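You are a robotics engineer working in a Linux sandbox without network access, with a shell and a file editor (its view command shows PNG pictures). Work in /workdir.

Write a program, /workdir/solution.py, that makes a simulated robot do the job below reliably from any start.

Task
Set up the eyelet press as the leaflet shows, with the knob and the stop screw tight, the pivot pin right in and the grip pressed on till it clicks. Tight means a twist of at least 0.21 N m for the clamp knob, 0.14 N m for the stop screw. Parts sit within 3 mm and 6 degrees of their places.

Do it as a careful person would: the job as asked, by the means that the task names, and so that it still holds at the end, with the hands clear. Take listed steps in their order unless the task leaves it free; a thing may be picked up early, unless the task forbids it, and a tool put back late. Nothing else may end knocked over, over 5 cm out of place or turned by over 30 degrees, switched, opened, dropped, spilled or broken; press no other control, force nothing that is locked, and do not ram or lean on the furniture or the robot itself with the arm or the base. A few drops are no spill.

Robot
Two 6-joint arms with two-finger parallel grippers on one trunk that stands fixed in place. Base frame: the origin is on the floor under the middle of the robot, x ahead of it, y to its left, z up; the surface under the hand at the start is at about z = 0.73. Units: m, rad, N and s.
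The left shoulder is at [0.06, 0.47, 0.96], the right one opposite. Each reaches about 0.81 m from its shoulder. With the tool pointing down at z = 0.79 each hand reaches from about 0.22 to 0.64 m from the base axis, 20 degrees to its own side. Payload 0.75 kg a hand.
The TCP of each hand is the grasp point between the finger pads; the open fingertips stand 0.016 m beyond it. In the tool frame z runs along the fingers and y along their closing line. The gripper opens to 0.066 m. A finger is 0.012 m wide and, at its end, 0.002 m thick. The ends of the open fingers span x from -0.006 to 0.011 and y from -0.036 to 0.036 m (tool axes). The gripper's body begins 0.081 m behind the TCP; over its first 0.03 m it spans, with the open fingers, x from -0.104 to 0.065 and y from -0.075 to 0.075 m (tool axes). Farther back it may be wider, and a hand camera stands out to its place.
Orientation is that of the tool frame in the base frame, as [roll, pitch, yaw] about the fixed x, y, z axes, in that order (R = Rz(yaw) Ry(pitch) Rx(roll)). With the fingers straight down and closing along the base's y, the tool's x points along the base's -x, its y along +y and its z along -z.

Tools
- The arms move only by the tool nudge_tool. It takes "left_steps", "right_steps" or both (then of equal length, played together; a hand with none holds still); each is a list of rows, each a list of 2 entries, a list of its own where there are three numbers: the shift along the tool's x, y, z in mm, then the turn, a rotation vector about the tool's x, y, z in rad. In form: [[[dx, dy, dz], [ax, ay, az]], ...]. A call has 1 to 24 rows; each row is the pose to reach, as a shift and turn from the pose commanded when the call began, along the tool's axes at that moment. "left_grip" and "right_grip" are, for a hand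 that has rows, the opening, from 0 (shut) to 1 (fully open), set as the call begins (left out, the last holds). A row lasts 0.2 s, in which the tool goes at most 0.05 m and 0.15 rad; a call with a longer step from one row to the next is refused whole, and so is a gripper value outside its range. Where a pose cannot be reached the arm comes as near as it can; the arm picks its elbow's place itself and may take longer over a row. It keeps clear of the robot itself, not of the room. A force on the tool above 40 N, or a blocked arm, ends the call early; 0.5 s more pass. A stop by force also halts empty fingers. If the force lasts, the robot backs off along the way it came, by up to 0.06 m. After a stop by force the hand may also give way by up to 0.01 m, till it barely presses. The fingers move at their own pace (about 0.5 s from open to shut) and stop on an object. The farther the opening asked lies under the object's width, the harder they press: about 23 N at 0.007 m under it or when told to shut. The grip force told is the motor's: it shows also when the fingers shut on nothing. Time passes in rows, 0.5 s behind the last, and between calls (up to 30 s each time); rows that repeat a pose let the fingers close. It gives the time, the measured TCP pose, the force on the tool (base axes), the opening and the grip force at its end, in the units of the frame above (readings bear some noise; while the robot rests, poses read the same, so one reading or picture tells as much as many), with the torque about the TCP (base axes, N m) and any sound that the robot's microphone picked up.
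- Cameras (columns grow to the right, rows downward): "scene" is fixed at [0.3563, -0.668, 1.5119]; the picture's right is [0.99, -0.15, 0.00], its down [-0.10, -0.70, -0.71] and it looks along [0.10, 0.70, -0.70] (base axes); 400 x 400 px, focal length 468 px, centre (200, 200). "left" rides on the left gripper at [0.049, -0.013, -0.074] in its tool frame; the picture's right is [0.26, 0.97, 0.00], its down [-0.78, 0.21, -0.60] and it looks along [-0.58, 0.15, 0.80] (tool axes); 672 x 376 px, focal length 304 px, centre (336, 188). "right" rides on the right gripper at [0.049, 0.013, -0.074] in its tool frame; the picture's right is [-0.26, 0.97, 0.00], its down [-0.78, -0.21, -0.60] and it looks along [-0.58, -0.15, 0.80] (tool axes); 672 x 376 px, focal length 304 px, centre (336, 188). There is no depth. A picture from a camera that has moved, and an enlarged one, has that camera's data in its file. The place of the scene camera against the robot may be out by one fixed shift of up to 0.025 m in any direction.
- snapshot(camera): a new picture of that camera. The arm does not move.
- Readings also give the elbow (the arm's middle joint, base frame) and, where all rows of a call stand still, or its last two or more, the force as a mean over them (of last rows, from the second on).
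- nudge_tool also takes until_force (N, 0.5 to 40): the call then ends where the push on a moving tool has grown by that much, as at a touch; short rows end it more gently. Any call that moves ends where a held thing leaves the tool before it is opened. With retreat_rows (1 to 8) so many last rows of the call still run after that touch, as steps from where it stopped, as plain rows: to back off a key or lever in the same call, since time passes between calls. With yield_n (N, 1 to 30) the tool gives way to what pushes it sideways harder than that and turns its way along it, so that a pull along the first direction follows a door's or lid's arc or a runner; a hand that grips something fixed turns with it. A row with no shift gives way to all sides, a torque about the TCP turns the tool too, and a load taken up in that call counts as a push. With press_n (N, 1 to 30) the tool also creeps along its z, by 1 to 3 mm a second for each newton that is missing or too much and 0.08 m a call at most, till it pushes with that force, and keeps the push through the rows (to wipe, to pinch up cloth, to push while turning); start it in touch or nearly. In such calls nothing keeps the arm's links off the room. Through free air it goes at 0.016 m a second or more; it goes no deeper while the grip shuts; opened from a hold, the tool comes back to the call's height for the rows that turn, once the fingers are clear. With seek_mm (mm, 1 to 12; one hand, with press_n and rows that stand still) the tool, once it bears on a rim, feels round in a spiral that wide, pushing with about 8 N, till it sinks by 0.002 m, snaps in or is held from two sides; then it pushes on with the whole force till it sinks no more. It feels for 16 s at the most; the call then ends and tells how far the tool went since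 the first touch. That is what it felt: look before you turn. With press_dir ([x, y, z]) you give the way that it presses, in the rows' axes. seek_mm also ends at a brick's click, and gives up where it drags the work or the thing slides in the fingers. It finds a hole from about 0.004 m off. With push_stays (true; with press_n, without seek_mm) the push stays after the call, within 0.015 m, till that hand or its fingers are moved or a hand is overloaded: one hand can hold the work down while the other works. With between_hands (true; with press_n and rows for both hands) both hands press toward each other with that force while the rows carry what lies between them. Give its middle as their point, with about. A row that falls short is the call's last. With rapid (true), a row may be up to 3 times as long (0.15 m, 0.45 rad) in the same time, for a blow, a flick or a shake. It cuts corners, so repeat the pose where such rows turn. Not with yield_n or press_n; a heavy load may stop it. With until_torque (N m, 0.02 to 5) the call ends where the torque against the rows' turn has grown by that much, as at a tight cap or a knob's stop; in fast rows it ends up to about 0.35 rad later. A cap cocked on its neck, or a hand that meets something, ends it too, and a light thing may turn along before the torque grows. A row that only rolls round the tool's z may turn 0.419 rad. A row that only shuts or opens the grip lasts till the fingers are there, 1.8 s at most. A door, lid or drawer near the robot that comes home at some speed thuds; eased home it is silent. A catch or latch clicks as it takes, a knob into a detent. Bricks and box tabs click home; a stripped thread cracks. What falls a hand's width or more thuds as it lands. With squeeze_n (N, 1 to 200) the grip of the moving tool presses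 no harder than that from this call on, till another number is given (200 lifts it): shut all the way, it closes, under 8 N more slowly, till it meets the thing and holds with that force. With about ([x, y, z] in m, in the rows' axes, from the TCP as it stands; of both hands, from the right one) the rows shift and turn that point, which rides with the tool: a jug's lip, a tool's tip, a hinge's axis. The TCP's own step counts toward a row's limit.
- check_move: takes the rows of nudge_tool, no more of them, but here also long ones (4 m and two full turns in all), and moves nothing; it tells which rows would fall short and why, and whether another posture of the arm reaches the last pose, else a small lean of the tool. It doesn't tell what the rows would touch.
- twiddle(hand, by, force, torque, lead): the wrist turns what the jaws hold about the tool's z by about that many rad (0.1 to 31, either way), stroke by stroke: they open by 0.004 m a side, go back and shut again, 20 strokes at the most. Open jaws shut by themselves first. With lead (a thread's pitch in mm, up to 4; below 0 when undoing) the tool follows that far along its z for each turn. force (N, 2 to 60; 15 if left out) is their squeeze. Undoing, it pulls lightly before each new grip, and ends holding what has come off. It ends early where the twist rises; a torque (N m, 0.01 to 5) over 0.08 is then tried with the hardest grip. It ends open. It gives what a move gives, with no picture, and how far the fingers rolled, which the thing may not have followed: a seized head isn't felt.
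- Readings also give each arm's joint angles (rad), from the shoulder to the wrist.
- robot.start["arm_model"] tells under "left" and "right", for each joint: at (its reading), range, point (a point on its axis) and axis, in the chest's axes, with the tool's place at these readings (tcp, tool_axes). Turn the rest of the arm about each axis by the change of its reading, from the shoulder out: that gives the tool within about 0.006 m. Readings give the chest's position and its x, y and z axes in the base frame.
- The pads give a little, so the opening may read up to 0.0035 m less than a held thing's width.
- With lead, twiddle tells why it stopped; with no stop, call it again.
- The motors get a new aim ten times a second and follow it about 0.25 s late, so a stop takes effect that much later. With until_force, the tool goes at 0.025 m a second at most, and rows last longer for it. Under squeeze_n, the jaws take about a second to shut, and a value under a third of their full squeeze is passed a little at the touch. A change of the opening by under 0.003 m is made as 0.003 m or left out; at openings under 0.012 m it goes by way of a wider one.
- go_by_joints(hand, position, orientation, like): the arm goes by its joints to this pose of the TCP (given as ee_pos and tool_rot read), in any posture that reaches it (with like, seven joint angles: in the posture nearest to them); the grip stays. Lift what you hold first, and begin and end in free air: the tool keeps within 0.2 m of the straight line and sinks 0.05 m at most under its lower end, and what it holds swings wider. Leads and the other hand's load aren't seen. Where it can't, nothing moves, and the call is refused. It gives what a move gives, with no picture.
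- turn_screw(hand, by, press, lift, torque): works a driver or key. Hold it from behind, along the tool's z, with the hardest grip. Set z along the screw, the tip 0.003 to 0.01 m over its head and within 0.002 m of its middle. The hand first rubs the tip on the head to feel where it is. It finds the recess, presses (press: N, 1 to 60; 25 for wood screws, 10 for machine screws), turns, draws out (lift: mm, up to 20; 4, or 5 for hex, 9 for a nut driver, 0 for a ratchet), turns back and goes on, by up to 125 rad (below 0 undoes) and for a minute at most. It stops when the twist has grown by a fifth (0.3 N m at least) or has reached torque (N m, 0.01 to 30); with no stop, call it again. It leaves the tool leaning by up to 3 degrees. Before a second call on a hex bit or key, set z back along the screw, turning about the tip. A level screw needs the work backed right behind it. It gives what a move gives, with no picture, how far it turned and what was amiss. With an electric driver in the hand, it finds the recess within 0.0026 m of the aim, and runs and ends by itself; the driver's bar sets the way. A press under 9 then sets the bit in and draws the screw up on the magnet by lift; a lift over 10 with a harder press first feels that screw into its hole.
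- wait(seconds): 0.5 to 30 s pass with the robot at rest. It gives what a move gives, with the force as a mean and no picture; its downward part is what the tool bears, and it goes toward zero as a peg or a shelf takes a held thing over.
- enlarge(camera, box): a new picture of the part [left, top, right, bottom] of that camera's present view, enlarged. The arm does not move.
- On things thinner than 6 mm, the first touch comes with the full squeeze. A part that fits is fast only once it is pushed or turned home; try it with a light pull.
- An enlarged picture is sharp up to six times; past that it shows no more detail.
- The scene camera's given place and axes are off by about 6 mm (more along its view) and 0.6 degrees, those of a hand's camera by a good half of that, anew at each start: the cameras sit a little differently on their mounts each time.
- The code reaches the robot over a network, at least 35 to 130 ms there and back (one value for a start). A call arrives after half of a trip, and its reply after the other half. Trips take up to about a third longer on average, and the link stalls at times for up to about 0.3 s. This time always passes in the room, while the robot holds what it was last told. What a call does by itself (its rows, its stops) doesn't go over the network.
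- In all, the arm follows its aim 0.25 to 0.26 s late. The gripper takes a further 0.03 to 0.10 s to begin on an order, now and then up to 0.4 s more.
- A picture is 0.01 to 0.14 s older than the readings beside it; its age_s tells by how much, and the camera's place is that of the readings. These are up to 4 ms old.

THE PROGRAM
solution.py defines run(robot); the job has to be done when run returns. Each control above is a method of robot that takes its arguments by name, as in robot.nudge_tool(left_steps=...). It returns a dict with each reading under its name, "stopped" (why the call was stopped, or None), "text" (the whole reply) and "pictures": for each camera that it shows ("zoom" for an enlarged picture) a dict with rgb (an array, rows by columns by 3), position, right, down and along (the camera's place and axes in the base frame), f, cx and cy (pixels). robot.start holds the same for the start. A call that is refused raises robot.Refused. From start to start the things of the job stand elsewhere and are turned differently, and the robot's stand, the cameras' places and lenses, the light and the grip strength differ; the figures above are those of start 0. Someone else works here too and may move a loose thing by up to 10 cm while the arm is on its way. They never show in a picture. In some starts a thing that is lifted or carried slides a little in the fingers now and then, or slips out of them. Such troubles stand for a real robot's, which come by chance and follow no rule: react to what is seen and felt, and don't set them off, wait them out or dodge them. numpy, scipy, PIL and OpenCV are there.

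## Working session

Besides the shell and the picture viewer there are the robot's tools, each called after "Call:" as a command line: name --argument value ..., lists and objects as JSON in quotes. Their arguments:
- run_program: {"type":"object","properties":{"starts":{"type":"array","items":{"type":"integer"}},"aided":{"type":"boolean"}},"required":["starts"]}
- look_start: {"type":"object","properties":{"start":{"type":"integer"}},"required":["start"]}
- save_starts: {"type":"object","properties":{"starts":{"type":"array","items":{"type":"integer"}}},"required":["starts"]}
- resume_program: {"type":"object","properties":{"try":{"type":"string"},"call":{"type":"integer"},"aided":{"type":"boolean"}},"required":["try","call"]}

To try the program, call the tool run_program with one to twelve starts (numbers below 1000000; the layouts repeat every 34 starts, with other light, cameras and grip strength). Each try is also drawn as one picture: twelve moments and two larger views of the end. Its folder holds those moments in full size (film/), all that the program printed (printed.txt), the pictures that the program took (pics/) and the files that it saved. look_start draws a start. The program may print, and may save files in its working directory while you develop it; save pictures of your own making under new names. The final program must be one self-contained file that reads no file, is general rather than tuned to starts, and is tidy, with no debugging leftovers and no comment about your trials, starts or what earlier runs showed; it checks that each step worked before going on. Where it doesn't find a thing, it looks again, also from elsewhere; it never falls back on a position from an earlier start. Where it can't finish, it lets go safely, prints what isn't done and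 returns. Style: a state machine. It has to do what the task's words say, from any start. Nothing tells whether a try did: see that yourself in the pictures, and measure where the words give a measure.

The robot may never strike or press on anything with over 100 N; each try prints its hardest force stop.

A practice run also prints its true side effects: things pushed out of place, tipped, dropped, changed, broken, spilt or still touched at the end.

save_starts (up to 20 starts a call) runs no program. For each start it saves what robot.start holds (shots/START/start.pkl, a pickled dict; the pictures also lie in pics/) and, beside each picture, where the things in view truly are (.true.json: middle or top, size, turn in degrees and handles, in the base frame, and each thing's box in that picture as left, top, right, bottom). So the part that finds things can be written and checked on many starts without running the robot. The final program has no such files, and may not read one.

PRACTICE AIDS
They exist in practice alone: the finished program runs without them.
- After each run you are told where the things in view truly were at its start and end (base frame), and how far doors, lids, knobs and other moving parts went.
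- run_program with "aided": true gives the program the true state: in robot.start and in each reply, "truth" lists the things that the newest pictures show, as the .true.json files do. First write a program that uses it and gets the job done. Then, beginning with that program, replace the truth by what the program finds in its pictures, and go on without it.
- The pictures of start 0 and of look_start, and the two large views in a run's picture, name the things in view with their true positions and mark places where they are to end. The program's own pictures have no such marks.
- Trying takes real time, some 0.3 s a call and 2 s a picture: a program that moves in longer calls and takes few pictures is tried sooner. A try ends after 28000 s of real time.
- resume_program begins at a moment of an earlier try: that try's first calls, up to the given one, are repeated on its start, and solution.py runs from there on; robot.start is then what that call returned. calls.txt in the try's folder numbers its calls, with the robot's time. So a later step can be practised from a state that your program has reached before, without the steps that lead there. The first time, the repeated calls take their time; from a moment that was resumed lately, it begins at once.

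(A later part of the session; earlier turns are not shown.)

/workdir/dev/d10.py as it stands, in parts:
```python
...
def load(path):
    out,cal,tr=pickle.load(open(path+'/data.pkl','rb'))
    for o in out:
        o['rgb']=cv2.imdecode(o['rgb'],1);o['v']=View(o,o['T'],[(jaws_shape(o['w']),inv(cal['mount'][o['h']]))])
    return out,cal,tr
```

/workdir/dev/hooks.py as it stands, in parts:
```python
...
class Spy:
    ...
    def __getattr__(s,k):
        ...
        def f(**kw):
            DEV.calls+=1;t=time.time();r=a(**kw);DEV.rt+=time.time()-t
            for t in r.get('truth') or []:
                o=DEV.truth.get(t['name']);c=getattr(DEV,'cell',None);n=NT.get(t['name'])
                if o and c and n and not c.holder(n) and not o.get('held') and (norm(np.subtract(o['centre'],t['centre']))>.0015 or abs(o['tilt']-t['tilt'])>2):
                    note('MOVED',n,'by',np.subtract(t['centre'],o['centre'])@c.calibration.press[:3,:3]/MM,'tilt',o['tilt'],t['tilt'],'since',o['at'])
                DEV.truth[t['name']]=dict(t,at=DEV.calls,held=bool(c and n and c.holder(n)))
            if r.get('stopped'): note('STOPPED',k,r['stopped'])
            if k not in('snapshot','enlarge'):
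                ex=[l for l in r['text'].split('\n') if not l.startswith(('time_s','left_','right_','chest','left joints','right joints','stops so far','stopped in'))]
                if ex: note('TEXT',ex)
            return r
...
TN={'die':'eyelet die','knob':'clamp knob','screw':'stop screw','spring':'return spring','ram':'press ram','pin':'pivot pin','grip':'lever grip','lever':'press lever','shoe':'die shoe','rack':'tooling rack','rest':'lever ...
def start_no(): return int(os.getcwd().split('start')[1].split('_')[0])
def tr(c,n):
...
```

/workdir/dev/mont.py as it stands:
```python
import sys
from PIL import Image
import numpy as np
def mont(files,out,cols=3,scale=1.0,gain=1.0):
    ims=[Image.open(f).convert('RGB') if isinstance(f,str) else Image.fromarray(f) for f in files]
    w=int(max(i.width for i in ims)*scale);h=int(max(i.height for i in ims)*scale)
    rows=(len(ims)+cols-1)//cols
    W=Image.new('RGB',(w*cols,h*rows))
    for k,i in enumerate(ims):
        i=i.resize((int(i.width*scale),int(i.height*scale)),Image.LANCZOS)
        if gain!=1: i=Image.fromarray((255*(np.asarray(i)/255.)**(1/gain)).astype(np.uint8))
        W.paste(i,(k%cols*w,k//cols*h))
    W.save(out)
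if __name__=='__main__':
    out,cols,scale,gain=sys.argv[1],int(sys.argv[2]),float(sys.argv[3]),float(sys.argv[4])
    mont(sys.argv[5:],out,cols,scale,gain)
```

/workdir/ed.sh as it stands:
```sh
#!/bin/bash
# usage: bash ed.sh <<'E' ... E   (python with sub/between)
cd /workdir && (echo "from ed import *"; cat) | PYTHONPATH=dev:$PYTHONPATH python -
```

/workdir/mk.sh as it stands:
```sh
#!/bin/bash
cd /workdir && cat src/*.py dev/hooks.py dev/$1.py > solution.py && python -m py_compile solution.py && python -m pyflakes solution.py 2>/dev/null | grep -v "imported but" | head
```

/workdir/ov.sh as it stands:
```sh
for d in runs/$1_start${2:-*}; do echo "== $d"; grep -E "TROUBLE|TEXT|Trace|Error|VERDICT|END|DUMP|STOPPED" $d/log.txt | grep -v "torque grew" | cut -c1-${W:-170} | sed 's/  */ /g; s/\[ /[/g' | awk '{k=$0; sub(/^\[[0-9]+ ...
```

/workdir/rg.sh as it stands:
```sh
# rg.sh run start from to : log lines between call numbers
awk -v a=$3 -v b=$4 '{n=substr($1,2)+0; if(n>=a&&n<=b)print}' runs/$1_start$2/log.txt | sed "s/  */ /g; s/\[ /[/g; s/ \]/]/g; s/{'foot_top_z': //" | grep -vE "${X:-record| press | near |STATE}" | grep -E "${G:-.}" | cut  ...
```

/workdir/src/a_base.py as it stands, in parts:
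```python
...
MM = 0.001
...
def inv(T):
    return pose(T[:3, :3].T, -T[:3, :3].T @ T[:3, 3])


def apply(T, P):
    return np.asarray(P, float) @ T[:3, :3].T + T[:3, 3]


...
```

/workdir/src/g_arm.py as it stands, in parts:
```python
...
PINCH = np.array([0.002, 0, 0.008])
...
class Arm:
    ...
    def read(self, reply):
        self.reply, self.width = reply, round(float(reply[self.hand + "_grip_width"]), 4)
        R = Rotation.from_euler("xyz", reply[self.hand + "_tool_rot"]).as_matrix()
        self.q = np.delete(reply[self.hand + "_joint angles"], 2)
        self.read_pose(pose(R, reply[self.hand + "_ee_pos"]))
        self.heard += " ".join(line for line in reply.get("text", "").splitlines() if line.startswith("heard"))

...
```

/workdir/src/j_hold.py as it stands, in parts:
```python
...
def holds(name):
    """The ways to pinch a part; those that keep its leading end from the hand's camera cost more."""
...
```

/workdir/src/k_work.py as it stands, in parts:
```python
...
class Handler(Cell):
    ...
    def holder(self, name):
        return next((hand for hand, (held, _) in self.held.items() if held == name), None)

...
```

```bash
cd /workdir && cat src/h_find.py; cat dev/p1.py dev/p13.py dev/p14.py dev/p2.py
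```

```text
# ----------------------------------------------------------- finding things

# How each thing may rest: the tilt of its z from the vertical, its turns about that z, and the step of heading to try.
RESTS = {"rack": [(0, (0,), 5)], "rest": [(0, (0,), 5)], "spring": [(0, (0,), 45), (90, (0, 90, 180, 270), 15)],
         "screw": [(90, (0,), 12), (180, (0,), 360), (70, (0,), 15)], "shoe": [(0, (0,), 7.5)],
         "knob": [(90, (0, 22), 12), (180, (0, 15, 30), 360), (69, (0,), 15)], "pin": [(85, (0,), 12), (180, (0,), 360)],
         "grip": [(90, (0,), 10), (0, (0,), 360)], "ram": [(86, (0,), 7.5), (180, (0,), 360)], "lever": [(90, (0, 90), 5)],
         "die": [(0, (0,), 360), (157, (0,), 45), (90, (0,), 20), (62, (0,), 20)]}
SPINS = {"spring": (0, 90, 180, 270), "knob": (0, 15, 30)}
TOPS = {"rack": 0.012, "rest": 0.012, "shoe": 0.01, "press": 0.014}
LEVEL = np.array([[0, 0, 1.0], [0, -1, 0], [1, 0, 0]])
STOWED = {"ram": ("rack", pose(None, (-0.028, 0.0625, 0.012))), "lever": ("rest", pose(LEVEL, (-0.088, 0.04, 0.032))),
          "pin": ("rest", pose(rot(-EZ * 90 * DEG) @ LEVEL, (-0.06, -0.01, 0.025))),
          "grip": ("rest", pose(LEVEL, (0.013, -0.03, 0.029)))}
# The least and most brightness, redness and yellowness of each thing.
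STEEL, BLACK = ((-0.9, 0.9), (-0.22, 0.25), (-0.22, 0.4)), ((-3, -0.1), (-0.25, 0.2), (-0.25, 0.25))
WOOD = ((-0.9, 0.7), (0.12, 0.5), (0.15, 0.6))
TINTS = {"rack": WOOD, "rest": WOOD, "shoe": ((-3, 0.2),) + BLACK[1:], "die": STEEL, "knob": BLACK, "ram": STEEL,
         "screw": ((-2, 1), (0.05, 0.6), (0.55, 3)), "spring": ((-2, 0.6), (0.3, 3), (-0.4, 0.35)),
         "pin": ((-2, 1), (0.5, 3), (0.4, 3)), "grip": BLACK, "lever": STEEL}


def tints(rgb, neutral):
    """Brightness, redness and yellowness of pixels, as logarithms against the bench's colour."""
    r, g, b = np.moveaxis(np.log((np.asarray(rgb, np.float32) + 6) / (neutral + 6)), -1, 0)
    return (r + g + b) / 3, r - g, g - b


def bench_colour(view):
    """The commonest pale colour in the upper, free part of a picture."""
    pixels = cv2.resize(view.rgb[:200], None, fx=0.125, fy=0.125, interpolation=cv2.INTER_AREA).reshape(-1, 3)
    level, red, yellow = tints(pixels, np.array([90, 98, 108], np.float32))
    place = np.c_[level * 0.25, red, yellow]
    crowd = np.exp(-cdist(place, place, "sqeuclidean") / 0.004).sum(1)
    return pixels[(crowd * np.exp(-(red ** 2 + yellow ** 2) / 0.05 - np.minimum(level + 0.5, 0) ** 2 / 0.1)).argmax()].astype(np.float32)


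def darker(view):
    """Mask of the pixels that are darker than their surroundings."""
    grey = cv2.blur(view.rgb[..., 1], (3, 3))
    return grey < 0.84 * cv2.medianBlur(np.where(view.fingers(), np.uint8(np.median(grey[:150])), grey), 81)


def blobs(mask, least, close=3):
    """Centre and area of each patch of a mask, the largest first."""
    mask = cv2.morphologyEx(mask.astype(np.uint8), cv2.MORPH_CLOSE, np.ones((close, close), np.uint8))
    _, _, stats, centres = cv2.connectedComponentsWithStats(mask)
    return sorted(((c, s[4]) for c, s in zip(centres[1:], stats[1:]) if s[4] >= least), key=lambda b: -b[1])


def slid(view, shape, T, reach, others=(), blur=2.0, most=200):
    """Score and pose of a shape after it is swung about the camera to where its edges match best."""
    score, shift, _ = view.slide(shape, T, reach, others, blur, most)
    uv = view.project(apply(T, shape.middle))[0]
    return score, turned(T, swing(unit(view.rays(uv)), unit(view.rays(uv + shift))), view.T[:3, 3])


def on_workplace(P):
    """Which points, in the press's frame, lie on the stretch of bench that belongs to this job."""
    return (P[..., 0] > -0.31) & (P[..., 0] < 0.19) & (np.abs(P[..., 1]) < 0.5)


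def best_of(scored, n):
    return [item[1] for item in sorted(scored, key=lambda item: -item[0])[:n]]


def lowest(name, T):
    return apply(T, np.vstack(SHAPES[name].pieces))[:, 2].min()


def middle(name, T):
    return apply(T, SHAPES[name].middle)


def laid(name, R, spot):
    """The pose of a thing that is turned by R and rests on the bench with its middle over a spot."""
    T = pose(R, np.r_[spot[:2], 0] - R @ SHAPES[name].middle)
    return shifted(T, EZ * (BENCH_Z - lowest(name, T)))


def rest_turns(name):
    return [rot(EZ * yaw * DEG) @ rot(EY * tilt * DEG) @ rot(EZ * spin * DEG)
            for tilt, spins, step in RESTS[name] for spin in spins for yaw in np.arange(0, 360, step)]


def tinted(name, rgb, neutral):
    """Mask of the pixels that have a thing's colour."""
    return np.all([(t > low) & (t < high) for t, (low, high) in zip(tints(rgb, neutral), TINTS[name])], axis=0)


def colour_share(name, T, view, neutral):
    """The share of a thing's place in a picture that has its colour."""
    inside = view.cover([(SHAPES[name], T)]) & ~view.fingers()
    return float(tinted(name, view.rgb[inside], neutral).mean()) if inside.any() else 0.0


def merit(fit):
    return fit.support * min(1, fit.count / 120) ** 0.5


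def looseness(name, T, shift, height, tilt):
    """What is known of a resting thing's pose; its heading is freer than its tilt, and coils and flutes may lie any way."""
    cover = np.linalg.inv(spread((shift, shift, height), (tilt, tilt, max(tilt, 0.12))))
    spin = np.r_[0, 0, 0, T[:3, 2]] * (0.6 if name in SPINS else 0)
    return np.linalg.inv(cover + np.outer(spin, spin))


def floor_under(point, others):
    """The height of the bench, or of the flat top that lies on it, under a point."""
    tops = {SHAPES[name]: top for name, top in TOPS.items()}
    return BENCH_Z + max([0] + [tops[shape] for shape, T in others
                                if shape in tops and shape.distance(apply(inv(T), [[*point[:2], BENCH_Z + 0.005]]))[0] < 0.001])


def varied(name, poses):
    """The first three poses, and the next five that are turned unlike all before them."""
    chosen, axis = poses[:3], 0 if name in ("shoe",) + BOARDS else 2
    for T in poses[3:]:
        if all(T[:3, axis] @ other[:3, axis] < math.cos(32 * DEG) for other in chosen):
            chosen.append(T)
    return chosen[:8]


def recognise(name, view, uv, reach, others, hints=()):
    """The best fit of a thing that rests, any way up or as hinted, within reach (m) of where a pixel points."""
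    shape, spot = SHAPES[name], view.on_level(uv, BENCH_Z + 0.015)
    rough = view.crop(spot, shape.radius + reach + 0.01, np.clip(42 / shape.radius, 600, 2200))
    pixels = int(reach * rough.f / rough.project(spot)[1])
    guesses, fits = [], []
    for R in rest_turns(name):
        T = laid(name, R, spot)
        score, shift, _ = rough.slide(shape, T, pixels, [o for o in others if o[0] not in map(SHAPES.get, TOPS)], 1.6, 100)
        centre = middle(name, T)
        aim = rough.project(centre)[0] + shift
        height = centre[2] + floor_under(rough.on_level(aim, centre[2] + 0.008), others) - BENCH_Z
        guesses.append((score, shifted(T, rough.on_level(aim, height) - centre)))
    starts = [slid(rough, shape, T, pixels, others, 1.6)[1] for T in hints] + varied(name, best_of(guesses, len(guesses)))
    for k, G in enumerate(starts):
        if k > 3 and merit(best_of(fits, 1)[0]) > 0.65:
            break
        for height, tilt, favour in ((0.0005, 0.006, 1.15), (0.006, 0.002 / shape.radius, 1))[:1 if name in BOARDS else 2]:
            prior = looseness(name, G, 0.012, height, tilt)
            T = fit_edges(shape, G, [rough], prior, others, (4, 3, 2, 1.2), most=200).T
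            fit = fit_edges(shape, T, [view], prior, others, (3, 2), G, 400)
            fit = fit_edges(shape, fit.T, [view], looseness(name, G, 0.004, 0.002, 0.0006 / shape.radius), others, (1.6, 1.3), most=400)
            fits.append((merit(fit) * fit.count ** 0.1 * favour, fit))
    return best_of(fits, 1)[0]


def oddities(view, known, press):
    """Pixels round which a picture shows edges of all directions that no known thing explains, the clearest first."""
    small = [(shape, T) for shape, T in known if shape not in (SHAPES["rack"], SHAPES["rest"], SHAPES["press"], SHAPES["shoe"])]
    explained = (view.fingers(5) | view.cover(small, 3)).astype(np.uint8)
    for shape, T in known:
        if len(shape.P):
            for u, v in np.rint(view.project(apply(T, shape.P[view.samples(shape, T, most=3000)]))[0]).astype(int):
                cv2.circle(explained, (u, v), 3, 1, -1)
    maps = np.array([cv2.GaussianBlur(m * m * (1 - explained), (0, 0), 6) for m in view.maps()])
    odd = np.sqrt(maps[:4] * maps[4:]).sum(0)
    v, u = np.nonzero((odd >= cv2.dilate(odd, np.ones((19, 19), np.uint8))) & (odd > 0.012))
    uv = np.c_[u, v][np.argsort(-odd[v, u])].astype(float)
    spots = view.on_level(uv, BENCH_Z + 0.015)
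    return uv[on_workplace(apply(inv(press), spots)) & (np.linalg.norm(spots - view.T[:3, 3], axis=1) < 0.52)]


def loosened(info, shift, turn):
    """What is left of the knowledge of a pose when so much doubt is added."""
    return np.linalg.inv(np.linalg.inv(info + spread(0.1, 1.0)) + np.linalg.inv(spread(shift, turn)))


def fused(new, old):
    """Two fits of one thing made into one, or the new one alone where they disagree."""
    difference = np.concatenate(gap(new.T, old.T))
    step = np.linalg.solve(new.info + old.info, old.info @ difference)
    if step @ new.info @ difference > 60:
        return new
    return Fit(nudged(new.T, step), new.info + old.info, new.support, new.count)
from util import *
def note(*a): pass
class R: pass
def offline(path,cls=None):
    d=pickle.load(open(path,'rb'));r=R();r.start=d['start'];c=(cls or Fitter)(r)
    vars(c).update({k:v for k,v in d['cell'].items() if k!='ground'});vars(c.calibration).update(d['cal'])
    for h in HANDS: vars(c.arms[h]).update(d['arms'][h])
    c.things.pop('clutter',None)
    return c
def desc(s):
    return '%s c%.1f+%.1f t%.0f w%.0f'%(s.hand[0],s.cost,s.hold.cost,math.acos(min(1,-s.T[2,2]))/DEG,s.hold.width/MM)
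if __name__=='__main__':
  for path in sys.argv[1:]:
    c=offline(path+'/state_sur.pkl');print(path[-12:],c.calibration.press[:2,3],round(heading(c.calibration.press[:3,0])/DEG))
    for n in 'shoe die knob screw spring ram pin lever grip'.split():
        t=time.time();ch=c.plan(n)
        if len(ch)!=2 or max(s.cost+s.hold.cost for s in ch)>float(os.environ.get('C',0)): print('  ',n,'%.0fs'%(time.time()-t),' | '.join(desc(s) for s in ch))
        c.things[n]=c.calibration.press@SEATS[n].T;c.fitted.append(n)
from p2 import *
for path in sys.argv[1:]:
    c=offline('runs/%s/state_sur.pkl'%path,Job);c.placed=set();print(path,c.calibration.press[:2,3],round(heading(c.calibration.press[:3,0])/DEG))
    for n in 'shoe die knob screw spring ram pin lever grip'.split():
        if n in os.environ.get('N',n):
            t=time.time();ch=c.plan(n)
            if len(ch)!=2 or max(s.cost+s.hold.cost for s in ch)>float(os.environ.get('C',0)): print('  ',n,' | '.join(desc(s) for s in ch))
        c.things[n]=c.calibration.press@SEATS[n].T;c.placed.add(n)
        if n=='pin': del c.things[n];c.placed.remove(n)
from p2 import *
for path in sys.argv[1:]:
    c=offline('runs/%s/state_sur.pkl'%path,Job);c.placed=set();print(path,c.calibration.press[:2,3],round(heading(c.calibration.press[:3,0])/DEG))
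    for n in 'shoe die knob screw spring ram'.split(): c.things[n]=c.calibration.press@SEATS[n].T;c.placed.add(n)
    c.plan('pin');print(c.things['lever'][:3,3],c.things['lever'][:3,2]);seat=SEATS['lever'];fr=c.calibration.press
    why(c,'lever',[Place(c.things['lever'],[LIFT],slant=.75)],['right'])
    pl=Place(seat.before(fr,0),[fr[:3,:3]@seat.way*-seat.entry],seated=True,slant=2,rival=c.booked['pin'])
    why(c,'lever',[pl],['right'])
    sp=Space('right',c.obstacles(('lever',)),OPEN);res=[]
    for H in holds('lever'):
        for A in alike('lever',pl.P):
            s=Stance('right',H,A@inv(H.G),pl)
            if s.q is not None and s.T[2,2]<.2:
                if s.cost<math.inf: s.check(sp)
                res.append((s.cost,-s.q[2],desc(s),(apply(inv(H.G),PINCH)[2]/MM).round(),(s.T[:3,2]@fr[:3,:3]),s.q))
    for r in sorted(res,key=lambda r:r[:2])[:4]: print('     ',*r[2:])
from p1 import *
import collections
def why(c,n,places,hands=HANDS):
    names={id(v):k for k,v in SHAPES.items()}
    for h in hands:
        sp=Space(h,c.obstacles((n,)),OPEN);cnt=collections.Counter()
        for pl in places:
          for H in holds(n):
            for A in alike(n,pl.P):
                T=A@inv(H.G)
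                if T[2,2]>(.2 if pl.seated else -.3) or abs(T[2,1])>pl.slant: continue
                s=Stance(h,H,T,pl);w=round(H.width/MM)
                if s.q is None: cnt[w,'far']+=1;continue
                if s.cost==math.inf: cnt[w,'q3' if s.q[2]<.5 else 'q5' if abs(s.q[4])<.25 else 'lim%d'%np.argmax(np.maximum(EASY_LOW-s.q,s.q-EASY_HIGH))]+=1;continue
                if sp.crowding(s.q,H.width+.007)==math.inf:
                    B,r=body_balls(h,s.q,H.width+.007);g={'bench':(B[:,2]-r).min()-BENCH_Z,'stand':(off_stand(B)-r).min()-.005}
                    for sh,back,_ in sp.obstacles: g[names[id(sh)]]=(sh.distance(apply(back,B))-r).min()
                    cnt[w,min(g,key=g.get)]+=1;continue
                s.check(sp);cnt[w,'ok' if s.cost<math.inf else 'passage']+=1
        print('     ',n,h,dict(cnt))
```

```bash
cd /workdir && bash ed.sh <<'E'
import re
p='dev/hooks.py';s=open(p).read()
s=s.replace("def start_no()","NT={v:k for k,v in TN.items()}\ndef start_no()").replace("if o and c and n and not c.holder(n)","if o and c and n and c.calibration.press is not None and not c.holder(n)")
open(p,'w').write(s)
E
cat dev/ed.py; python - <<'E'
import pickle
s=pickle.load(open('/workdir/shots/0/start.pkl','rb'))
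for j in s['arm_model']['right']['joints'] if 'joints' in s['arm_model']['right'] else s['arm_model']['right'].items(): print(j)
E
bash ov.sh 030 17
```

```text
def sub(f,a,b,n=1):
    f='/workdir/src/'+f if '/' not in f else f
    import glob;f=glob.glob(f+'*')[0]
    s=open(f).read(); assert s.count(a)>=1,(f,a); assert n==0 or s.count(a)==n,(f,a,s.count(a)); open(f,'w').write(s.replace(a,b))
def between(f,a,b,new):
    import glob;f=glob.glob('/workdir/src/'+f+'*')[0]
    s=open(f).read();i=s.index(a);j=s.index(b,i) if b else len(s);open(f,'w').write(s[:i]+new+s[j:])
('at', [0.89151, 0.21956, 0.0, 1.40115, 0.00105, 1.53327, 0.89064])
('range', [[-3.05433, 3.05433], [-1.81514, 1.22173], [0.0, 0.0], [0.03491, 3.10669], [-3.05433, 3.05433], [-1.8326, 2.19911], [-3.05433, 3.05433]])
('point', [[0.06, -0.47, -0.0481], [0.06, -0.47, 0.0], [0.06, -0.47, 0.0], [0.1376, -0.374, 0.2798], [0.2631, -0.2185, 0.2698], [0.3258, -0.1408, 0.2649], [0.3249, -0.1418, 0.1601]])
('axis', [[0.0, 0.0, 1.0], [-0.778, 0.6283, 0.0], [0.0, 0.0, 0.0], [-0.778, 0.6283, 0.0], [0.6275, 0.777, -0.0499], [-0.778, 0.6283, 0.001], [-0.0086, -0.009, -0.9999]])
('slides', [False, False, False, False, False, False, False])
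('tcp', [0.3242, -0.1426, 0.0651])
('tool_axes', [[-1.0, 0.0, 0.0078], [0.0, 1.0, -0.009], [-0.0078, -0.009, -0.9999]])
== runs/030_start17
[74] DUMP sur real 86 robot 67
[245] TROUBLE the die does not go in 
[774] TEXT ['heard: snap']
[799] TROUBLE the die is not in its seat 
[870] TROUBLE the die was not found 
   (x4)
[1202] VERDICT shoe [-1 -3 -1] die [-1 -7 5] knob [-1 -2 -1] screw [-1 -2 0] spring [-1 -3 -1] ram [-1 -1 -1] lever [-2 -1 -1] pin [-1 -2 -1] grip [-3 -4 -2]
[1202] END t 2826.2 {'die': 14}
[1202] DUMP end real 1890 robot 1688
```

```bash
cd /workdir && X="record| press |STATE| try |stroke" W=170 bash rg.sh 030 17 74 260 | head -120
```

```text
[74] DUMP sur real 86 robot 67
[74] PLAN shoe l c3.6+1.2 t10 | l c5.9+1.2 t10
[81] at part [-0.04 0.53 0.62]
[82] gripped shoe 29.6 32.8
[84] inspect shoe 0.854 366 [-0.12 0.35 -0.09] [0.2 0.06 -0.04] 29.6
[84] PLAN shoe l c6.0+0.0 t10
[89] inspect shoe 0.861 344 [0.5 -0.54 0.54] [0.48 1.85 -0.08] 29.6
[91] inspect shoe 0.857 284 [0.28 -0.02 -0.42] [-0.07 0.13 0.02] 29.6
[91] near left shoe 0.829 296 [0.01 0. -0.01] [0.46 0.2 0.37]
[91] drift [0.23 -0.14 -0.25] off [-0. 0.01 0.26]
[92] step 51.5 0 54.1 [-0. -1.14 -0.28]
[93] step 42.6 0 53.9 [-0. -0.99 -0.67]
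[94] step 42.6 4 53.3 [-0. -0.81 -0.98]
[96] inspect shoe 0.851 285 [0.15 0.1 -0.58] [0. -0.72 -0.01] 29.6
[96] near left shoe 0.82 298 [-0.08 0. 0.06] [0.46 0.2 0.37]
[96] drift [0.39 -0.16 -0.35] off [-0. -1.19 0.33]
[100] near right shoe 0.838 308 [-0.59 0.33 0.06] [0.2 1.48 0.6]
[100] drift [0.51 -0.14 -0.16] off [-0. -1.17 0.14]
[103] step 51.5 0 53.1 [-0. 0.57 -0.45]
[104] step 42.6 0 44.4 [-0. 0.42 -0.43]
[105] step 33.7 0 36.4 [-0. 0.08 -0.17]
[106] step 24.8 0 28.3 [-0. 0. -0.23]
[107] step 24.8 4 19.4 [-0. -0.14 1.45]
[108] step 15.8 0 18.2 [-0. 0.09 0.02]
[109] step 6.92 0 10.1 [-0. 0.29 -0.]
[110] step 6.92 4 2.77 [-0. 0.32 0.98]
[111] step -2 0 0.88 [-0. 0.25 -0.52]
[112] step 0 3 0.5 [-0. 0.2 -0.31]
[121] seated shoe 0.903 363 [0.16 0.04 -0.13] [-0.02 -0.04 0.] 0.613
[121] TRUE shoe [-34.21 -1.6 18.78] yaw -79 tilt 0 [0.744, 0.754]}
[121] PLAN die l c4.8+1.9 t50 | l c3.4+1.9 t50
[127] at part [0.95 0.63 -0.34]
[128] gripped die 20.4 32.5
[130] inspect die 0.782 272 [-0.1 -0.11 -0.86] [0.46 0.67 -0.55] 20.4
[130] PLAN die l c0.4+0.0 t12 | l c0.4+1.9 t12 | l c3.4+1.9 t50
[134] inspect die 0.768 274 [0.02 -0.03 -0.04] [0.04 -0.03 -0.05] 20.4
[140] PLAN die r c0.4+1.9 t11 | r c3.4+1.9 t50
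[149] at part [0.44 0.52 -0.1]
[150] gripped die 20.4 32.9
[152] inspect die 0.774 285 [0.32 0. -0.27] [0.12 0.33 -0.15] 20.4
[152] PLAN die r c3.6+0.0 t50
[157] inspect die 0.819 280 [-0.56 -0.06 1.45] [-0.04 -3.95 0.04] 20.4
[159] inspect die 0.822 265 [-0.11 -0.01 0.2] [-0.03 -0.03 0.03] 20.4
[159] near right shoe 0.897 169 [-0.12 0.08 -0.36] [0.62 0.27 0.27]
[159] near right die 0.798 306 [0.01 -0.01 -0.01] [0.59 0.29 0.25]
[159] drift [-0.13 0.09 -0.34] off [-0.01 -1.69 0.]
[163] step 4.8 0 9.56 [-0.26 0.94 -0.]
[164] step 4.8 4 9.38 [0.03 0.92 -0.]
[166] inspect die 0.816 280 [0.06 -0.02 -0.14] [0.08 0.6 -0.09] 20.4
[166] near right shoe 0.894 187 [-0.12 0.26 -0.18] [0.63 0.25 0.27]
[166] near right die 0.779 325 [0.04 -0.01 -0.01] [0.58 0.29 0.25]
[166] drift [-0.13 0.21 -0.23] off [-1.75 1.92 0.]
[170] near left shoe 0.686 101 [0.01 0.76 0.43] [0.28 2.34 0.66]
[170] near left die 0.73 236 [0.7 1.65 0.78] [0.21 1.18 0.27]
[170] drift [-0.34 0.16 -0.1] off [-1.66 2.02 0.]
[174] step 4.8 0 10.1 [-0.58 2.71 -0.]
[175] step 4.8 4 9.79 [0.37 3.47 -0.]
[177] inspect die 0.826 263 [-0.11 -0.01 -0.02] [-0.07 0.51 0.08] 20.4
[177] near right shoe 0.887 181 [-0.57 -0.08 -0.16] [0.65 0.25 0.26]
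[177] near right die 0.792 299 [0.01 0.01 -0.01] [0.59 0.29 0.24]
[177] drift [-0.39 -0.01 -0.17] off [0. 3.43 0.]
[179] near left shoe 0.597 84 [-0.55 0.05 0.32] [0.29 2.75 0.76]
[179] near left die 0.771 253 [0.99 2.08 0.73] [0.2 1.05 0.26]
[179] drift [-0.79 -0.06 0.05] off [0.37 3.48 0.]
[183] step 4.8 0 9.72 [2.04 0.63 0.]
[184] step 4.8 4 9.84 [2.47 1.09 0.]
[186] inspect die 0.807 278 [-0.13 -0.05 -0.18] [0.36 -1.1 -0.39] 20.4
[186] near right shoe 0.881 187 [-0.86 0.03 -0.2] [0.62 0.25 0.26]
[186] near right die 0.758 321 [-0.04 -0.01 0.] [0.59 0.29 0.24]
[186] drift [-0.85 -0.01 -0.11] off [2.33 1.83 0.]
[188] near left shoe 0.641 86 [-0.25 0.48 0.26] [0.24 2. 0.56]
[188] near left die 0.72 279 [0.96 1.03 0.58] [0.2 1.06 0.26]
[188] drift [-0.97 0.01 -0.13] off [2.46 1.8 0.]
[192] step 4.8 0 9.5 [1.1 0.82 0.]
[193] step 4.8 4 9.2 [1.03 0.81 0.]
[195] inspect die 0.824 230 [-0.32 -0.06 0.45] [0.03 0.1 -0.03] 20.4
[195] near right shoe 0.906 168 [-0.31 0.12 -0.09] [0.77 0.29 0.27]
[195] near right die 0.797 260 [0.04 0.01 -0.02] [0.67 0.33 0.26]
[195] drift [-0.89 0.04 -0.] off [0.76 0.68 0.]
[197] near left shoe 0.583 80 [-0.01 0.3 0.45] [0.35 3.96 1.1]
[197] near left die 0.77 212 [-0.04 0.67 0.55] [0.25 1.61 0.34]
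[197] drift [-0.21 -0.06 -0.01] off [0.09 0.76 0.]
[201] step 4.8 0 10.3 [0.63 2.81 -0.]
[202] step 4.8 4 10.1 [0.58 3.21 -0.]
[204] inspect die 0.815 270 [0.38 0.1 -0.57] [-0.06 0.78 0.07] 20.4
[204] near right shoe 0.887 181 [-0.41 0.27 -0.12] [0.67 0.25 0.27]
[204] near right die 0.778 308 [0.06 -0.01 -0.02] [0.58 0.29 0.25]
[204] drift [-0.31 0.19 -0.15] off [-0.87 2.91 0.]
[206] near left shoe 0.671 89 [-0.56 -0.25 0.31] [0.3 2.88 0.79]
[206] near left die 0.767 255 [1.04 1.76 0.73] [0.2 1.07 0.26]
[206] drift [-0.76 0.15 0.09] off [-0.42 2.95 0.]
[210] step 4.8 0 9.86 [1.57 1.65 0.]
[211] step 4.8 4 10 [2.19 2.48 0.]
[213] inspect die 0.821 262 [-0.06 -0.03 0.09] [0.01 0.15 -0.01] 20.4
[213] near right shoe 0.885 185 [-0.38 0.29 0.14] [0.65 0.26 0.26]
[213] near right die 0.779 304 [-0. 0.01 -0.01] [0.6 0.3 0.24]
[213] drift [-1.06 0.19 0.25] off [1.45 2.5 0.]
[215] near left shoe 0.578 80 [-0.36 0.78 0.37] [0.32 3.3 0.92]
[215] near left die 0.749 275 [0.89 1.32 0.45] [0.2 1.01 0.26]
[215] drift [-1.03 0.21 0.17] off [1.42 2.48 0.]
[218] step 4.8 0 9.37 [1.51 1.47 0.]
[219] step 4.8 4 9.38 [1.87 1.7 0.]
[221] inspect die 0.806 259 [0.07 0. -0.15] [0.01 0.7 -0.] 20.4
[221] near right shoe 0.886 185 [-0.22 0.32 -0.18] [0.65 0.27 0.26]
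[221] near right die 0.758 300 [-0.01 0. 0.] [0.59 0.3 0.24]
[221] drift [-0.97 -0.02 0.13] off [0.69 1.26 0.]
[223] near left shoe 0.674 92 [-0.4 0.39 0.21] [0.28 2.55 0.71]
[223] near left die 0.74 266 [0.7 1.3 0.71] [0.2 1.08 0.26]
[223] drift [-0.83 0.04 -0.12] off [0.56 1.19 0.]
[225] step 4.8 0 10.1 [1.04 1.84 -0.]
[226] step 4.8 4 10.1 [1.53 2.32 -0.]
[228] inspect die 0.822 276 [0. -0.02 0.] [-0.08 0.18 0.09] 20.4
[228] near right shoe 0.89 190 [-0.39 0.21 -0.11] [0.64 0.26 0.25]
[228] near right die 0.778 316 [0.02 0.01 -0.01] [0.58 0.3 0.23]
[228] drift [-0.6 0.22 -0.] off [1.54 3.4 0.]
[230] near left shoe 0.638 83 [-0.32 0.67 0.3] [0.29 2.79 0.78]
[230] near left die 0.705 279 [0.53 0.4 0.51] [0.21 1.11 0.26]
[230] drift [-0.76 0.29 -0.13] off [1.71 3.33 0.]
[234] step 4.8 0 10.4 [1.3 2.74 -0.]
[235] step 4.8 4 9.51 [1.8 3.27 -0.]
```

```bash
cd /workdir && X="record| press |STATE| try |stroke| near " W=150 bash rg.sh 030 17 246 400 | head -70; ls runs/030_start17/dbg | awk -F_ '$1>=255 && $1<=400' | tr '\n' ' '
```

```text
[253] inspect die 0.777 277 [0.06 0.04 -0.21] [0.19 -0.19 -0.22] 20.4
[259] PLAN die r c0.3+1.9 t11 | r c3.4+1.9 t50
[265] at part [-0.61 -0.22 0.35]
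[266] gripped die 20.4 33
[268] inspect die 0.771 289 [0.19 -0.07 -0.49] [0.08 0.26 -0.1] 20.4
[268] PLAN die r c3.8+0.0 t50
[273] inspect die 0.803 289 [0.04 -0.02 -0.07] [-0.07 -0.07 0.09] 20.4
[275] inspect die 0.831 285 [-0.08 -0.04 0.09] [0.03 -0.22 -0.04] 20.4
[275] drift [-0.18 0.1 0.12] off [0.61 0.03 0.]
[279] step 4.8 0 10.2 [0.92 1.73 -0.]
[280] step 4.8 4 10.2 [1.46 2.95 -0.]
[282] inspect die 0.831 283 [0.01 0.02 -0.05] [0. 0.18 -0.] 20.4
[282] drift [-0.18 0.21 0.07] off [1.63 2.78 0.]
[286] drift [-0.95 0.07 0.3] off [2.3 2.92 0.]
[289] step 4.8 0 9.74 [1.97 1.47 0.]
[290] step 4.8 4 10 [2.74 1.51 0.]
[292] inspect die 0.781 308 [0.2 -0.15 0.3] [0.02 7.99 -0.02] 20.4
[292] drift [-0.89 0.13 0.35] off [1.57 1.5 0.]
[294] drift [-0.2 0.21 -0.07] off [0.81 1.43 0.]
[298] step 4.8 0 9.26 [1.14 0.95 0.]
[299] step 4.8 4 9.38 [1.8 1.2 0.]
[301] inspect die 0.786 265 [0.25 0.09 -1.58] [0.14 2.2 -0.23] 20.4
[301] drift [-0.18 0.25 0.04] off [1.3 2.29 0.]
[303] drift [-0.38 0.07 0.16] off [1.47 2.47 0.]
[307] step 4.8 0 9.69 [0.96 0.91 0.]
[308] step 4.8 4 9.79 [2.12 1.55 0.]
[310] inspect die 0.791 298 [0.02 0.02 -1.05] [-0.16 4.8 0.34] 20.4
[310] drift [-0.39 0.25 0.22] off [1.4 2.53 0.]
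[312] drift [-1.1 0.15 0.45] off [2.09 2.64 0.]
[316] step 4.8 0 3.32 [-0.51 -0.01 -0.]
[317] step -1 0 0.737 [0.43 0.61 -0.]
[326] seated shoe 0.882 382 [-0.36 0.04 0.1] [0.1 0.16 -0.] 0.89
[326] seated die 0.836 381 [0.21 0.47 0.61] [-0.23 -0.17 0.] 0.913
[326] TRUE die [-0.21 -1.38 25.63] yaw 64 tilt 0 [0.744, 0.768]}
[326] PLAN knob l c7.2+3.1 t33 | l c3.4+3.1 t60
[335] at part [0.52 0.41 -0.06]
[336] gripped knob 26.4 33.1
[338] inspect knob 0.796 281 [0.2 -0. -0.77] [-0.13 0.29 0.23] 26.4
[338] PLAN knob l c4.1+0.0 t60
[344] inspect knob 0.799 296 [0.11 -0. -0.25] [0.13 -0.17 -0.22] 26.4
[346] inspect knob 0.799 290 [-0.07 0.04 0.1] [0.04 -0.1 -0.07] 26.4
[346] drift [0.06 0.27 -0.64] off [-0.1 0.74 0.]
[348] step 13.5 0 18.3 [0.52 -2.11 -0.01]
[349] step 13.5 4 18.1 [0.63 -2.02 -0.01]
[351] inspect knob 0.774 295 [0.07 -0.05 -0.12] [-0.07 0.03 0.12] 26.4
[351] drift [0. 0.03 -0.77] off [0.69 -3.86 0.]
[355] drift [-0.47 -0.55 -0.62] off [0.89 -3.4 0.]
[358] step 13.5 0 15.4 [0.17 -1.04 -0.]
[359] step 8.35 0 7.9 [-0.32 0.44 0.]
[360] step 3.2 0 6.71 [0.17 0.72 0.]
[370] seated shoe 0.375 692 [-0.48 -2.11 1.98] [0.25 0.06 -0.] 0.865
[376] seated shoe 0.464 589 [0.52 0.94 0.35] [0.04 -0.1 0.] 0.743
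[376] seated knob 0.741 496 [-0.44 0.38 6.15] [0.05 -0.18 -0.] 0.97
[376] TRUE knob [-61.18 -1.88 30.57] yaw -137.0 tilt 0 [0.742, 0.781]}
0259_092_sharp_die.jpg 0261_093_sharp_die.jpg 0263_094_sharp_die.jpg 0268_095_held_die.jpg 0273_096_held_die.jpg 0275_097_held_die.jpg 0275_098_near_shoe.jpg 0275_099_near_die.jpg 0282_100_held_die.jpg 0282_101_near_shoe.jpg 0282_102_near_die.jpg 0286_103_near_shoe.jpg 0286_104_near_die.jpg 0292_105_held_die.jpg 0292_106_near_shoe.jpg 0292_107_near_die.jpg 0294_108_near_shoe.jpg 0294_109_near_die.jpg 0301_110_held_die.jpg 0301_111_near_shoe.jpg 0301_112_near_die.jpg 0303_113_near_shoe.jpg 0303_114_near_die.jpg 0310_115_held_die.jpg 0310_116_near_shoe.jpg 0310_117_near_die.jpg 0312_118_near_shoe.jpg 0312_119_near_die.jpg 0326_120_seated_shoe.jpg 0326_121_seated_die.jpg 0331_122_sharp_knob.jpg 0333_123_sharp_knob.jpg 0338_124_held_knob.jpg 0344_125_held_knob.jpg 0346_126_held_knob.jpg 0346_127_near_shoe.jpg 0346_128_near_knob.jpg 0351_129_held_knob.jpg 0351_130_near_shoe.jpg 0351_131_near_knob.jpg 0355_132_near_shoe.jpg 0355_133_near_knob.jpg 0370_134_seated_shoe.jpg 0376_135_seated_shoe.jpg 0376_136_seated_knob.jpg 
```

```bash
cd /workdir && rm -f pics/m*.png; d=runs/030_start17/dbg; python dev/mont.py pics/m1.png 2 1 1 $d/0326_121* $d/0346_127* $d/0351_130* $d/0355_132* $d/0370_134* $d/0376_135*
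```

```text
(no output)
```

View /workdir/pics/m1.png

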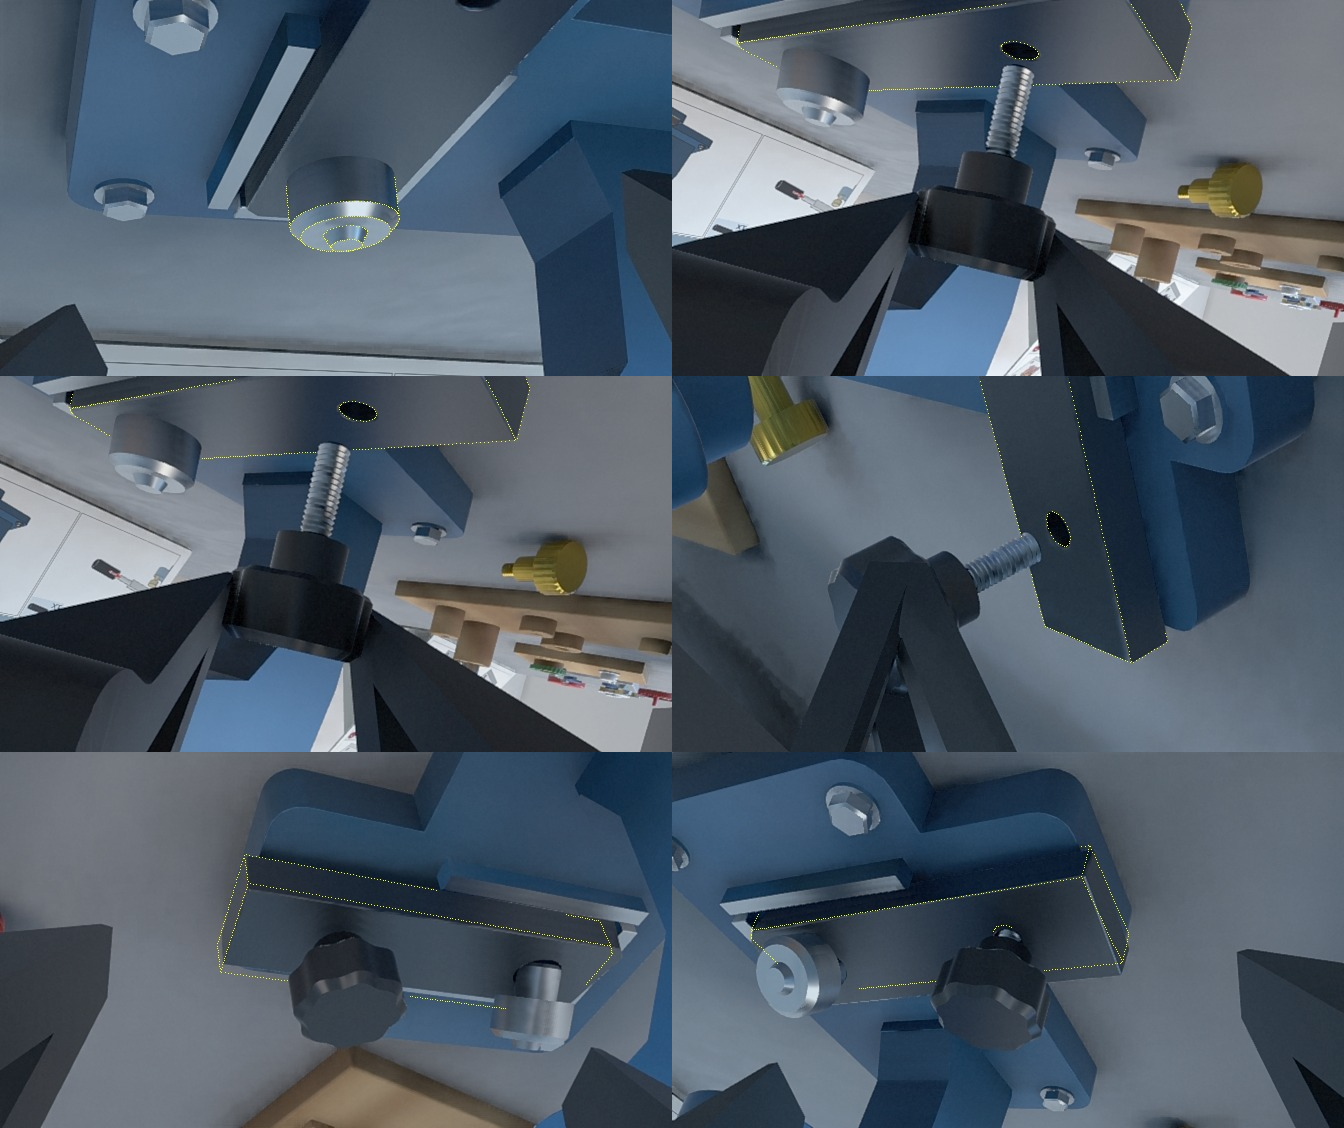

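```bash
cd /workdir && ls runs/030_start17 runs/030_start17/film | head -40; sed -n 356,366p runs/030_start17/calls.txt | cut -c1-420
```

```text
runs/030_start17:
calls.txt
dbg
film
film.png
log.txt
pics
printed.txt
solution.py
state_end.pkl
state_sur.pkl

runs/030_start17/film:
00_0s.png
01_51s.png
02_146s.png
03_233s.png
04_464s.png
05_710s.png
06_983s.png
07_1213s.png
08_1666s.png
09_2053s.png
10_2666s.png
11_2826s.png
356 739.6 s nudge_tool
357 741.1 s nudge_tool
358 743.1 s nudge_tool
359 744.9 s nudge_tool
360 746.6 s nudge_tool
361 747.4 s go_by_joints
362 748.7 s nudge_tool
363 751.7 s nudge_tool
364 757.3 s nudge_tool
365 761.7 s nudge_tool
366 768.6 s nudge_tool
```

```bash
cd /workdir && python dev/p14.py 030_start8 030_start2 2>&1 | cut -c1-200; cat > dev/p15.py <<'E'
from p2 import *
for n in ('lever',):
    d=collections.defaultdict(list)
    for H in holds(n):
        Gi=inv(H.G);d[(round(apply(Gi,PINCH)[2]/MM/5)*5,round(H.width/MM))].append(round(math.degrees(math.atan2(H.G[2,2],abs(H.G[0,2])))*np.sign(H.G[0,2])))
    for k in d: print(k,sorted(set(d[k])))
E
python dev/p15.py; cat dev/lay.py | head -20
```

```text
030_start8 [0.5  0.02] 7
[ 0.62 -0.1   0.76] [ 0.09 -1.    0.  ]
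      lever right {(12, 'far'): 131, (12, 'q3'): 40, (12, 'lim1'): 4}
      lever right {(12, 'ok'): 60, (12, 'far'): 109, (12, 'passage'): 3, (12, 'q3'): 3, (15, 'screw'): 32, (15, 'q3'): 6, (15, 'far'): 203, (15, 'ok'): 62, (15, 'lim3'): 12, (15, 'lim1'): 15, (15, 'pa
      r c0.2+5.6 t40 w12 95.0 [-0.    0.64 -0.77] [ 0.6   0.83  0.95  0.69  1.12 -1.33]
      r c0.2+5.2 t40 w12 94.0 [-0.    0.64 -0.77] [ 0.6   0.83  0.94  0.69  1.11 -1.33]
      r c0.3+1.6 t40 w12 81.0 [-0.    0.64 -0.77] [ 0.62  0.86  0.89  0.68  1.12 -1.3 ]
      r c0.3+1.2 t40 w12 80.0 [-0.    0.64 -0.77] [ 0.62  0.86  0.88  0.68  1.12 -1.3 ]
030_start2 [ 0.58 -0.03] 11
[ 0.49 -0.12  0.76] [ 0.43 -0.9  -0.  ]
      lever right {(12, 'lim1'): 30, (12, 'far'): 10, (12, 'bench'): 3, (12, 'q3'): 6, (12, 'ok'): 126}
      lever right {(12, 'q3'): 17, (12, 'far'): 158, (15, 'screw'): 38, (15, 'far'): 206, (15, 'ok'): 64, (15, 'lim3'): 21, (15, 'lim1'): 3, (15, 'passage'): 6, (15, 'q3'): 6}
      r c2.7+10.3 t90 w15 100.0 [ 0.34  0.94 -0.  ] [ 0.34  1.01  1.18  1.87  1.17 -0.68]
      r c2.8+9.9 t90 w15 98.0 [ 0.34  0.94 -0.  ] [ 0.34  1.02  1.17  1.87  1.17 -0.68]
      r c3.0+10.0 t90 w15 100.0 [ 0.5   0.87 -0.  ] [ 0.38  0.92  1.37  2.09  1.06 -0.86]
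      r c3.0+6.3 t90 w15 100.0 [0.34 0.94 0.  ] [0.34 1.   1.2  1.88 1.18 2.45]
(75, 12) [-70, -60, -50, -40, -30, -20, -10, 10, 20, 30, 40, 50, 60, 70]
(80, 12) [-70, -60, -50, -40, -30, -20, -10, 0, 10, 20, 30, 40, 50, 60, 70]
(85, 12) [-70, -60, 60, 70]
(90, 12) [-70, -60, -50, -40, -30, -20, -10, 0, 10, 20, 30, 40, 50, 60, 70]
(95, 12) [-70, -60, -50, -40, -30, -20, -10, 10, 20, 30, 40, 50, 60, 70]
(80, 15) [-70, -60, -50, -40, -30, -20, -10, 0, 10, 20, 30, 40, 50, 60, 70]
(85, 15) [-70, -60, -50, -40, -30, 30, 40, 50, 60, 70]
(75, 15) [-70, -60, -50, -40, -30, 30, 40, 50, 60, 70]
(95, 15) [-70, -60, -50, -40, -30, -20, -10, 0, 10, 20, 30, 40, 50, 60, 70]
(100, 15) [-70, -60, -50, -40, -30, 30, 40, 50, 60, 70]
(90, 15) [-60, -50, -40, -30, 30, 40, 50, 60]
import json,pickle,numpy as np
T={}
for i in range(20):
    d={}
    for c in ('scene','left','right'):
        for t in json.load(open(f'shots/{i}/pics/000_{c}.true.json'))['things']:
            d[t['name']]=t
    T[i]=d
names=sorted({n for d in T.values() for n in d})
for n in names:
    print(n, {tuple(d[n]['size']) for d in T.values() if n in d})
    if n in('press lever','pivot pin','lever grip','press ram'): continue
    print('  '+' | '.join(f"{i}:{d[n]['centre'][0]*1000:.0f},{d[n]['centre'][1]*1000:.0f},{d[n]['centre'][2]*1000:.0f} y{d[n]['yaw']:.0f} t{d[n]['tilt']}" for i,d in T.items() if n in d))
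for i in range(20):
    s=pickle.load(open(f'shots/{i}/start.pkl','rb'))
    p=s['pictures']
    print(i,s['chest position'],s['arm_model']['left']['point'][1],p['scene']['position'],p['scene']['f'],p['left']['f'],p['right']['f'],T[i].get('lever rest',{}).get('foot_top_z'))
```

```bash
cd /workdir && cat > dev/att.py <<'E'
import sys,re,glob
for pat in sys.argv[1:]:
  for d in sorted(glob.glob('/workdir/runs/%s*'%pat)):
    out=[];cur=None;prev=''
    for l in open(d+'/log.txt'):
        w=l.split()
        if len(w)<2: continue
        if w[1]=='STATE':
            if cur: out.append('%s:%d%s'%tuple(cur));cur=None
            if w[2]=='inserting': cur=[w[3],0,''];prev=''
        elif cur and w[1]=='step':
            if prev!='step': cur[1]+=1
        elif cur and w[1]=='TROUBLE': cur[2]='!'
        if w[1] in('step','drift'): prev=w[1]
    print(d.split('/')[-1],*out)
E
python dev/att.py 027 028 029 030; G="step|STOP|TROU|seated|drift|PLAN" bash rg.sh 030 11 141 260 | head -60
```

```text
027_start0 shoe:1 die:1 knob:1 screw:1
027_start17 shoe:1
027_start2 shoe:1 die:1 knob:1
027_start9 shoe:2 die:5 knob:3 screw:1
028_start17
028_start2
028_start4
028_start6
029_start17 shoe:2 die:1
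029_start2 shoe:1 die:0! die:1 knob:1
029_start4 shoe:0! shoe:1 die:0! die:1 knob:1
029_start6 shoe:1 die:2 knob:1
030_start11 shoe:2 die:10! die:10! die:10! die:10! die:10! die:10! die:8!
030_start17 shoe:2 die:10! die:5 knob:2 screw:1 spring:1 ram:1 lever:1 pin:1 grip:1
030_start2 shoe:1 die:10! die:5 knob:1 screw:2 spring:1 ram:1
030_start8 shoe:1 die:0!
[141] PLAN shoe l c10.1+6.2 t10 | l c2.0+6.2 t10 | r c1.9+1.5 t40 | r c2.0+1.5 t40
[154] PLAN shoe l c1.4+0.0 t10 | r c2.7+1.5 t40 | r c2.0+1.5 t40
[165] PLAN shoe r c2.8+1.5 t40 | r c2.0+1.5 t40
[177] PLAN shoe r c2.8+0.0 t40
[184] drift [0.05 0.03 -0.16] off [-0. -0.68 0.11]
[185] step 51.5 0 53.7 [-0. 1.92 1.09]
[186] step 42.6 0 53.4 [-0. 2.64 -0.43]
[187] step 42.6 4 53.4 [-0. 2.33 -0.52]
[189] drift [0.15 0.32 0.02] off [-0. -0.38 -0.35]
[193] drift [1.32 0.4 -0.33] off [0. -0.43 0.01]
[197] step 51.5 0 53.5 [-0. -0.3 -0.45]
[198] STOPPED nudge_tool stopped in row 6 (right hand): the force on the tool passed its limit at 40 N (the readings are from after the stop); the com
[199] step 42.6 0 53.6 [-0. 0.57 -0.98]
[200] step 42.6 4 28.7 [-0. -8.02 2.99]
[201] step 33.7 0 34.2 [-0. 0.98 0.04]
[202] step 24.8 0 25.6 [-0. 1.7 1.22]
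[203] step 15.8 0 16.1 [-0. 1.69 2.05]
[204] step 6.92 0 8.26 [-0. 2.08 2.24]
[205] step -2 0 -2.12 [0. 1.02 2.68]
[206] step 0 3 -5.69 [0. -5.22 3.32]
[215] seated shoe 0.471 722 [6.26 1.09 0.85] [-0.15 -0.28 0.] 0.889
[215] PLAN die l c3.2+1.9 t50 | l c6.9+1.9 t50
[229] PLAN die l c0.6+0.0 t12 | l c0.4+2.1 t2 | l c4.6+2.1 t60
[238] PLAN die l c0.3+2.1 t0 | l c4.6+2.1 t60
[248] PLAN die l c0.4+0.0 t3 | l c0.2+2.1 t2 | l c4.6+2.1 t60
[256] PLAN die l c0.2+2.1 t1 | l c4.6+2.1 t60
```

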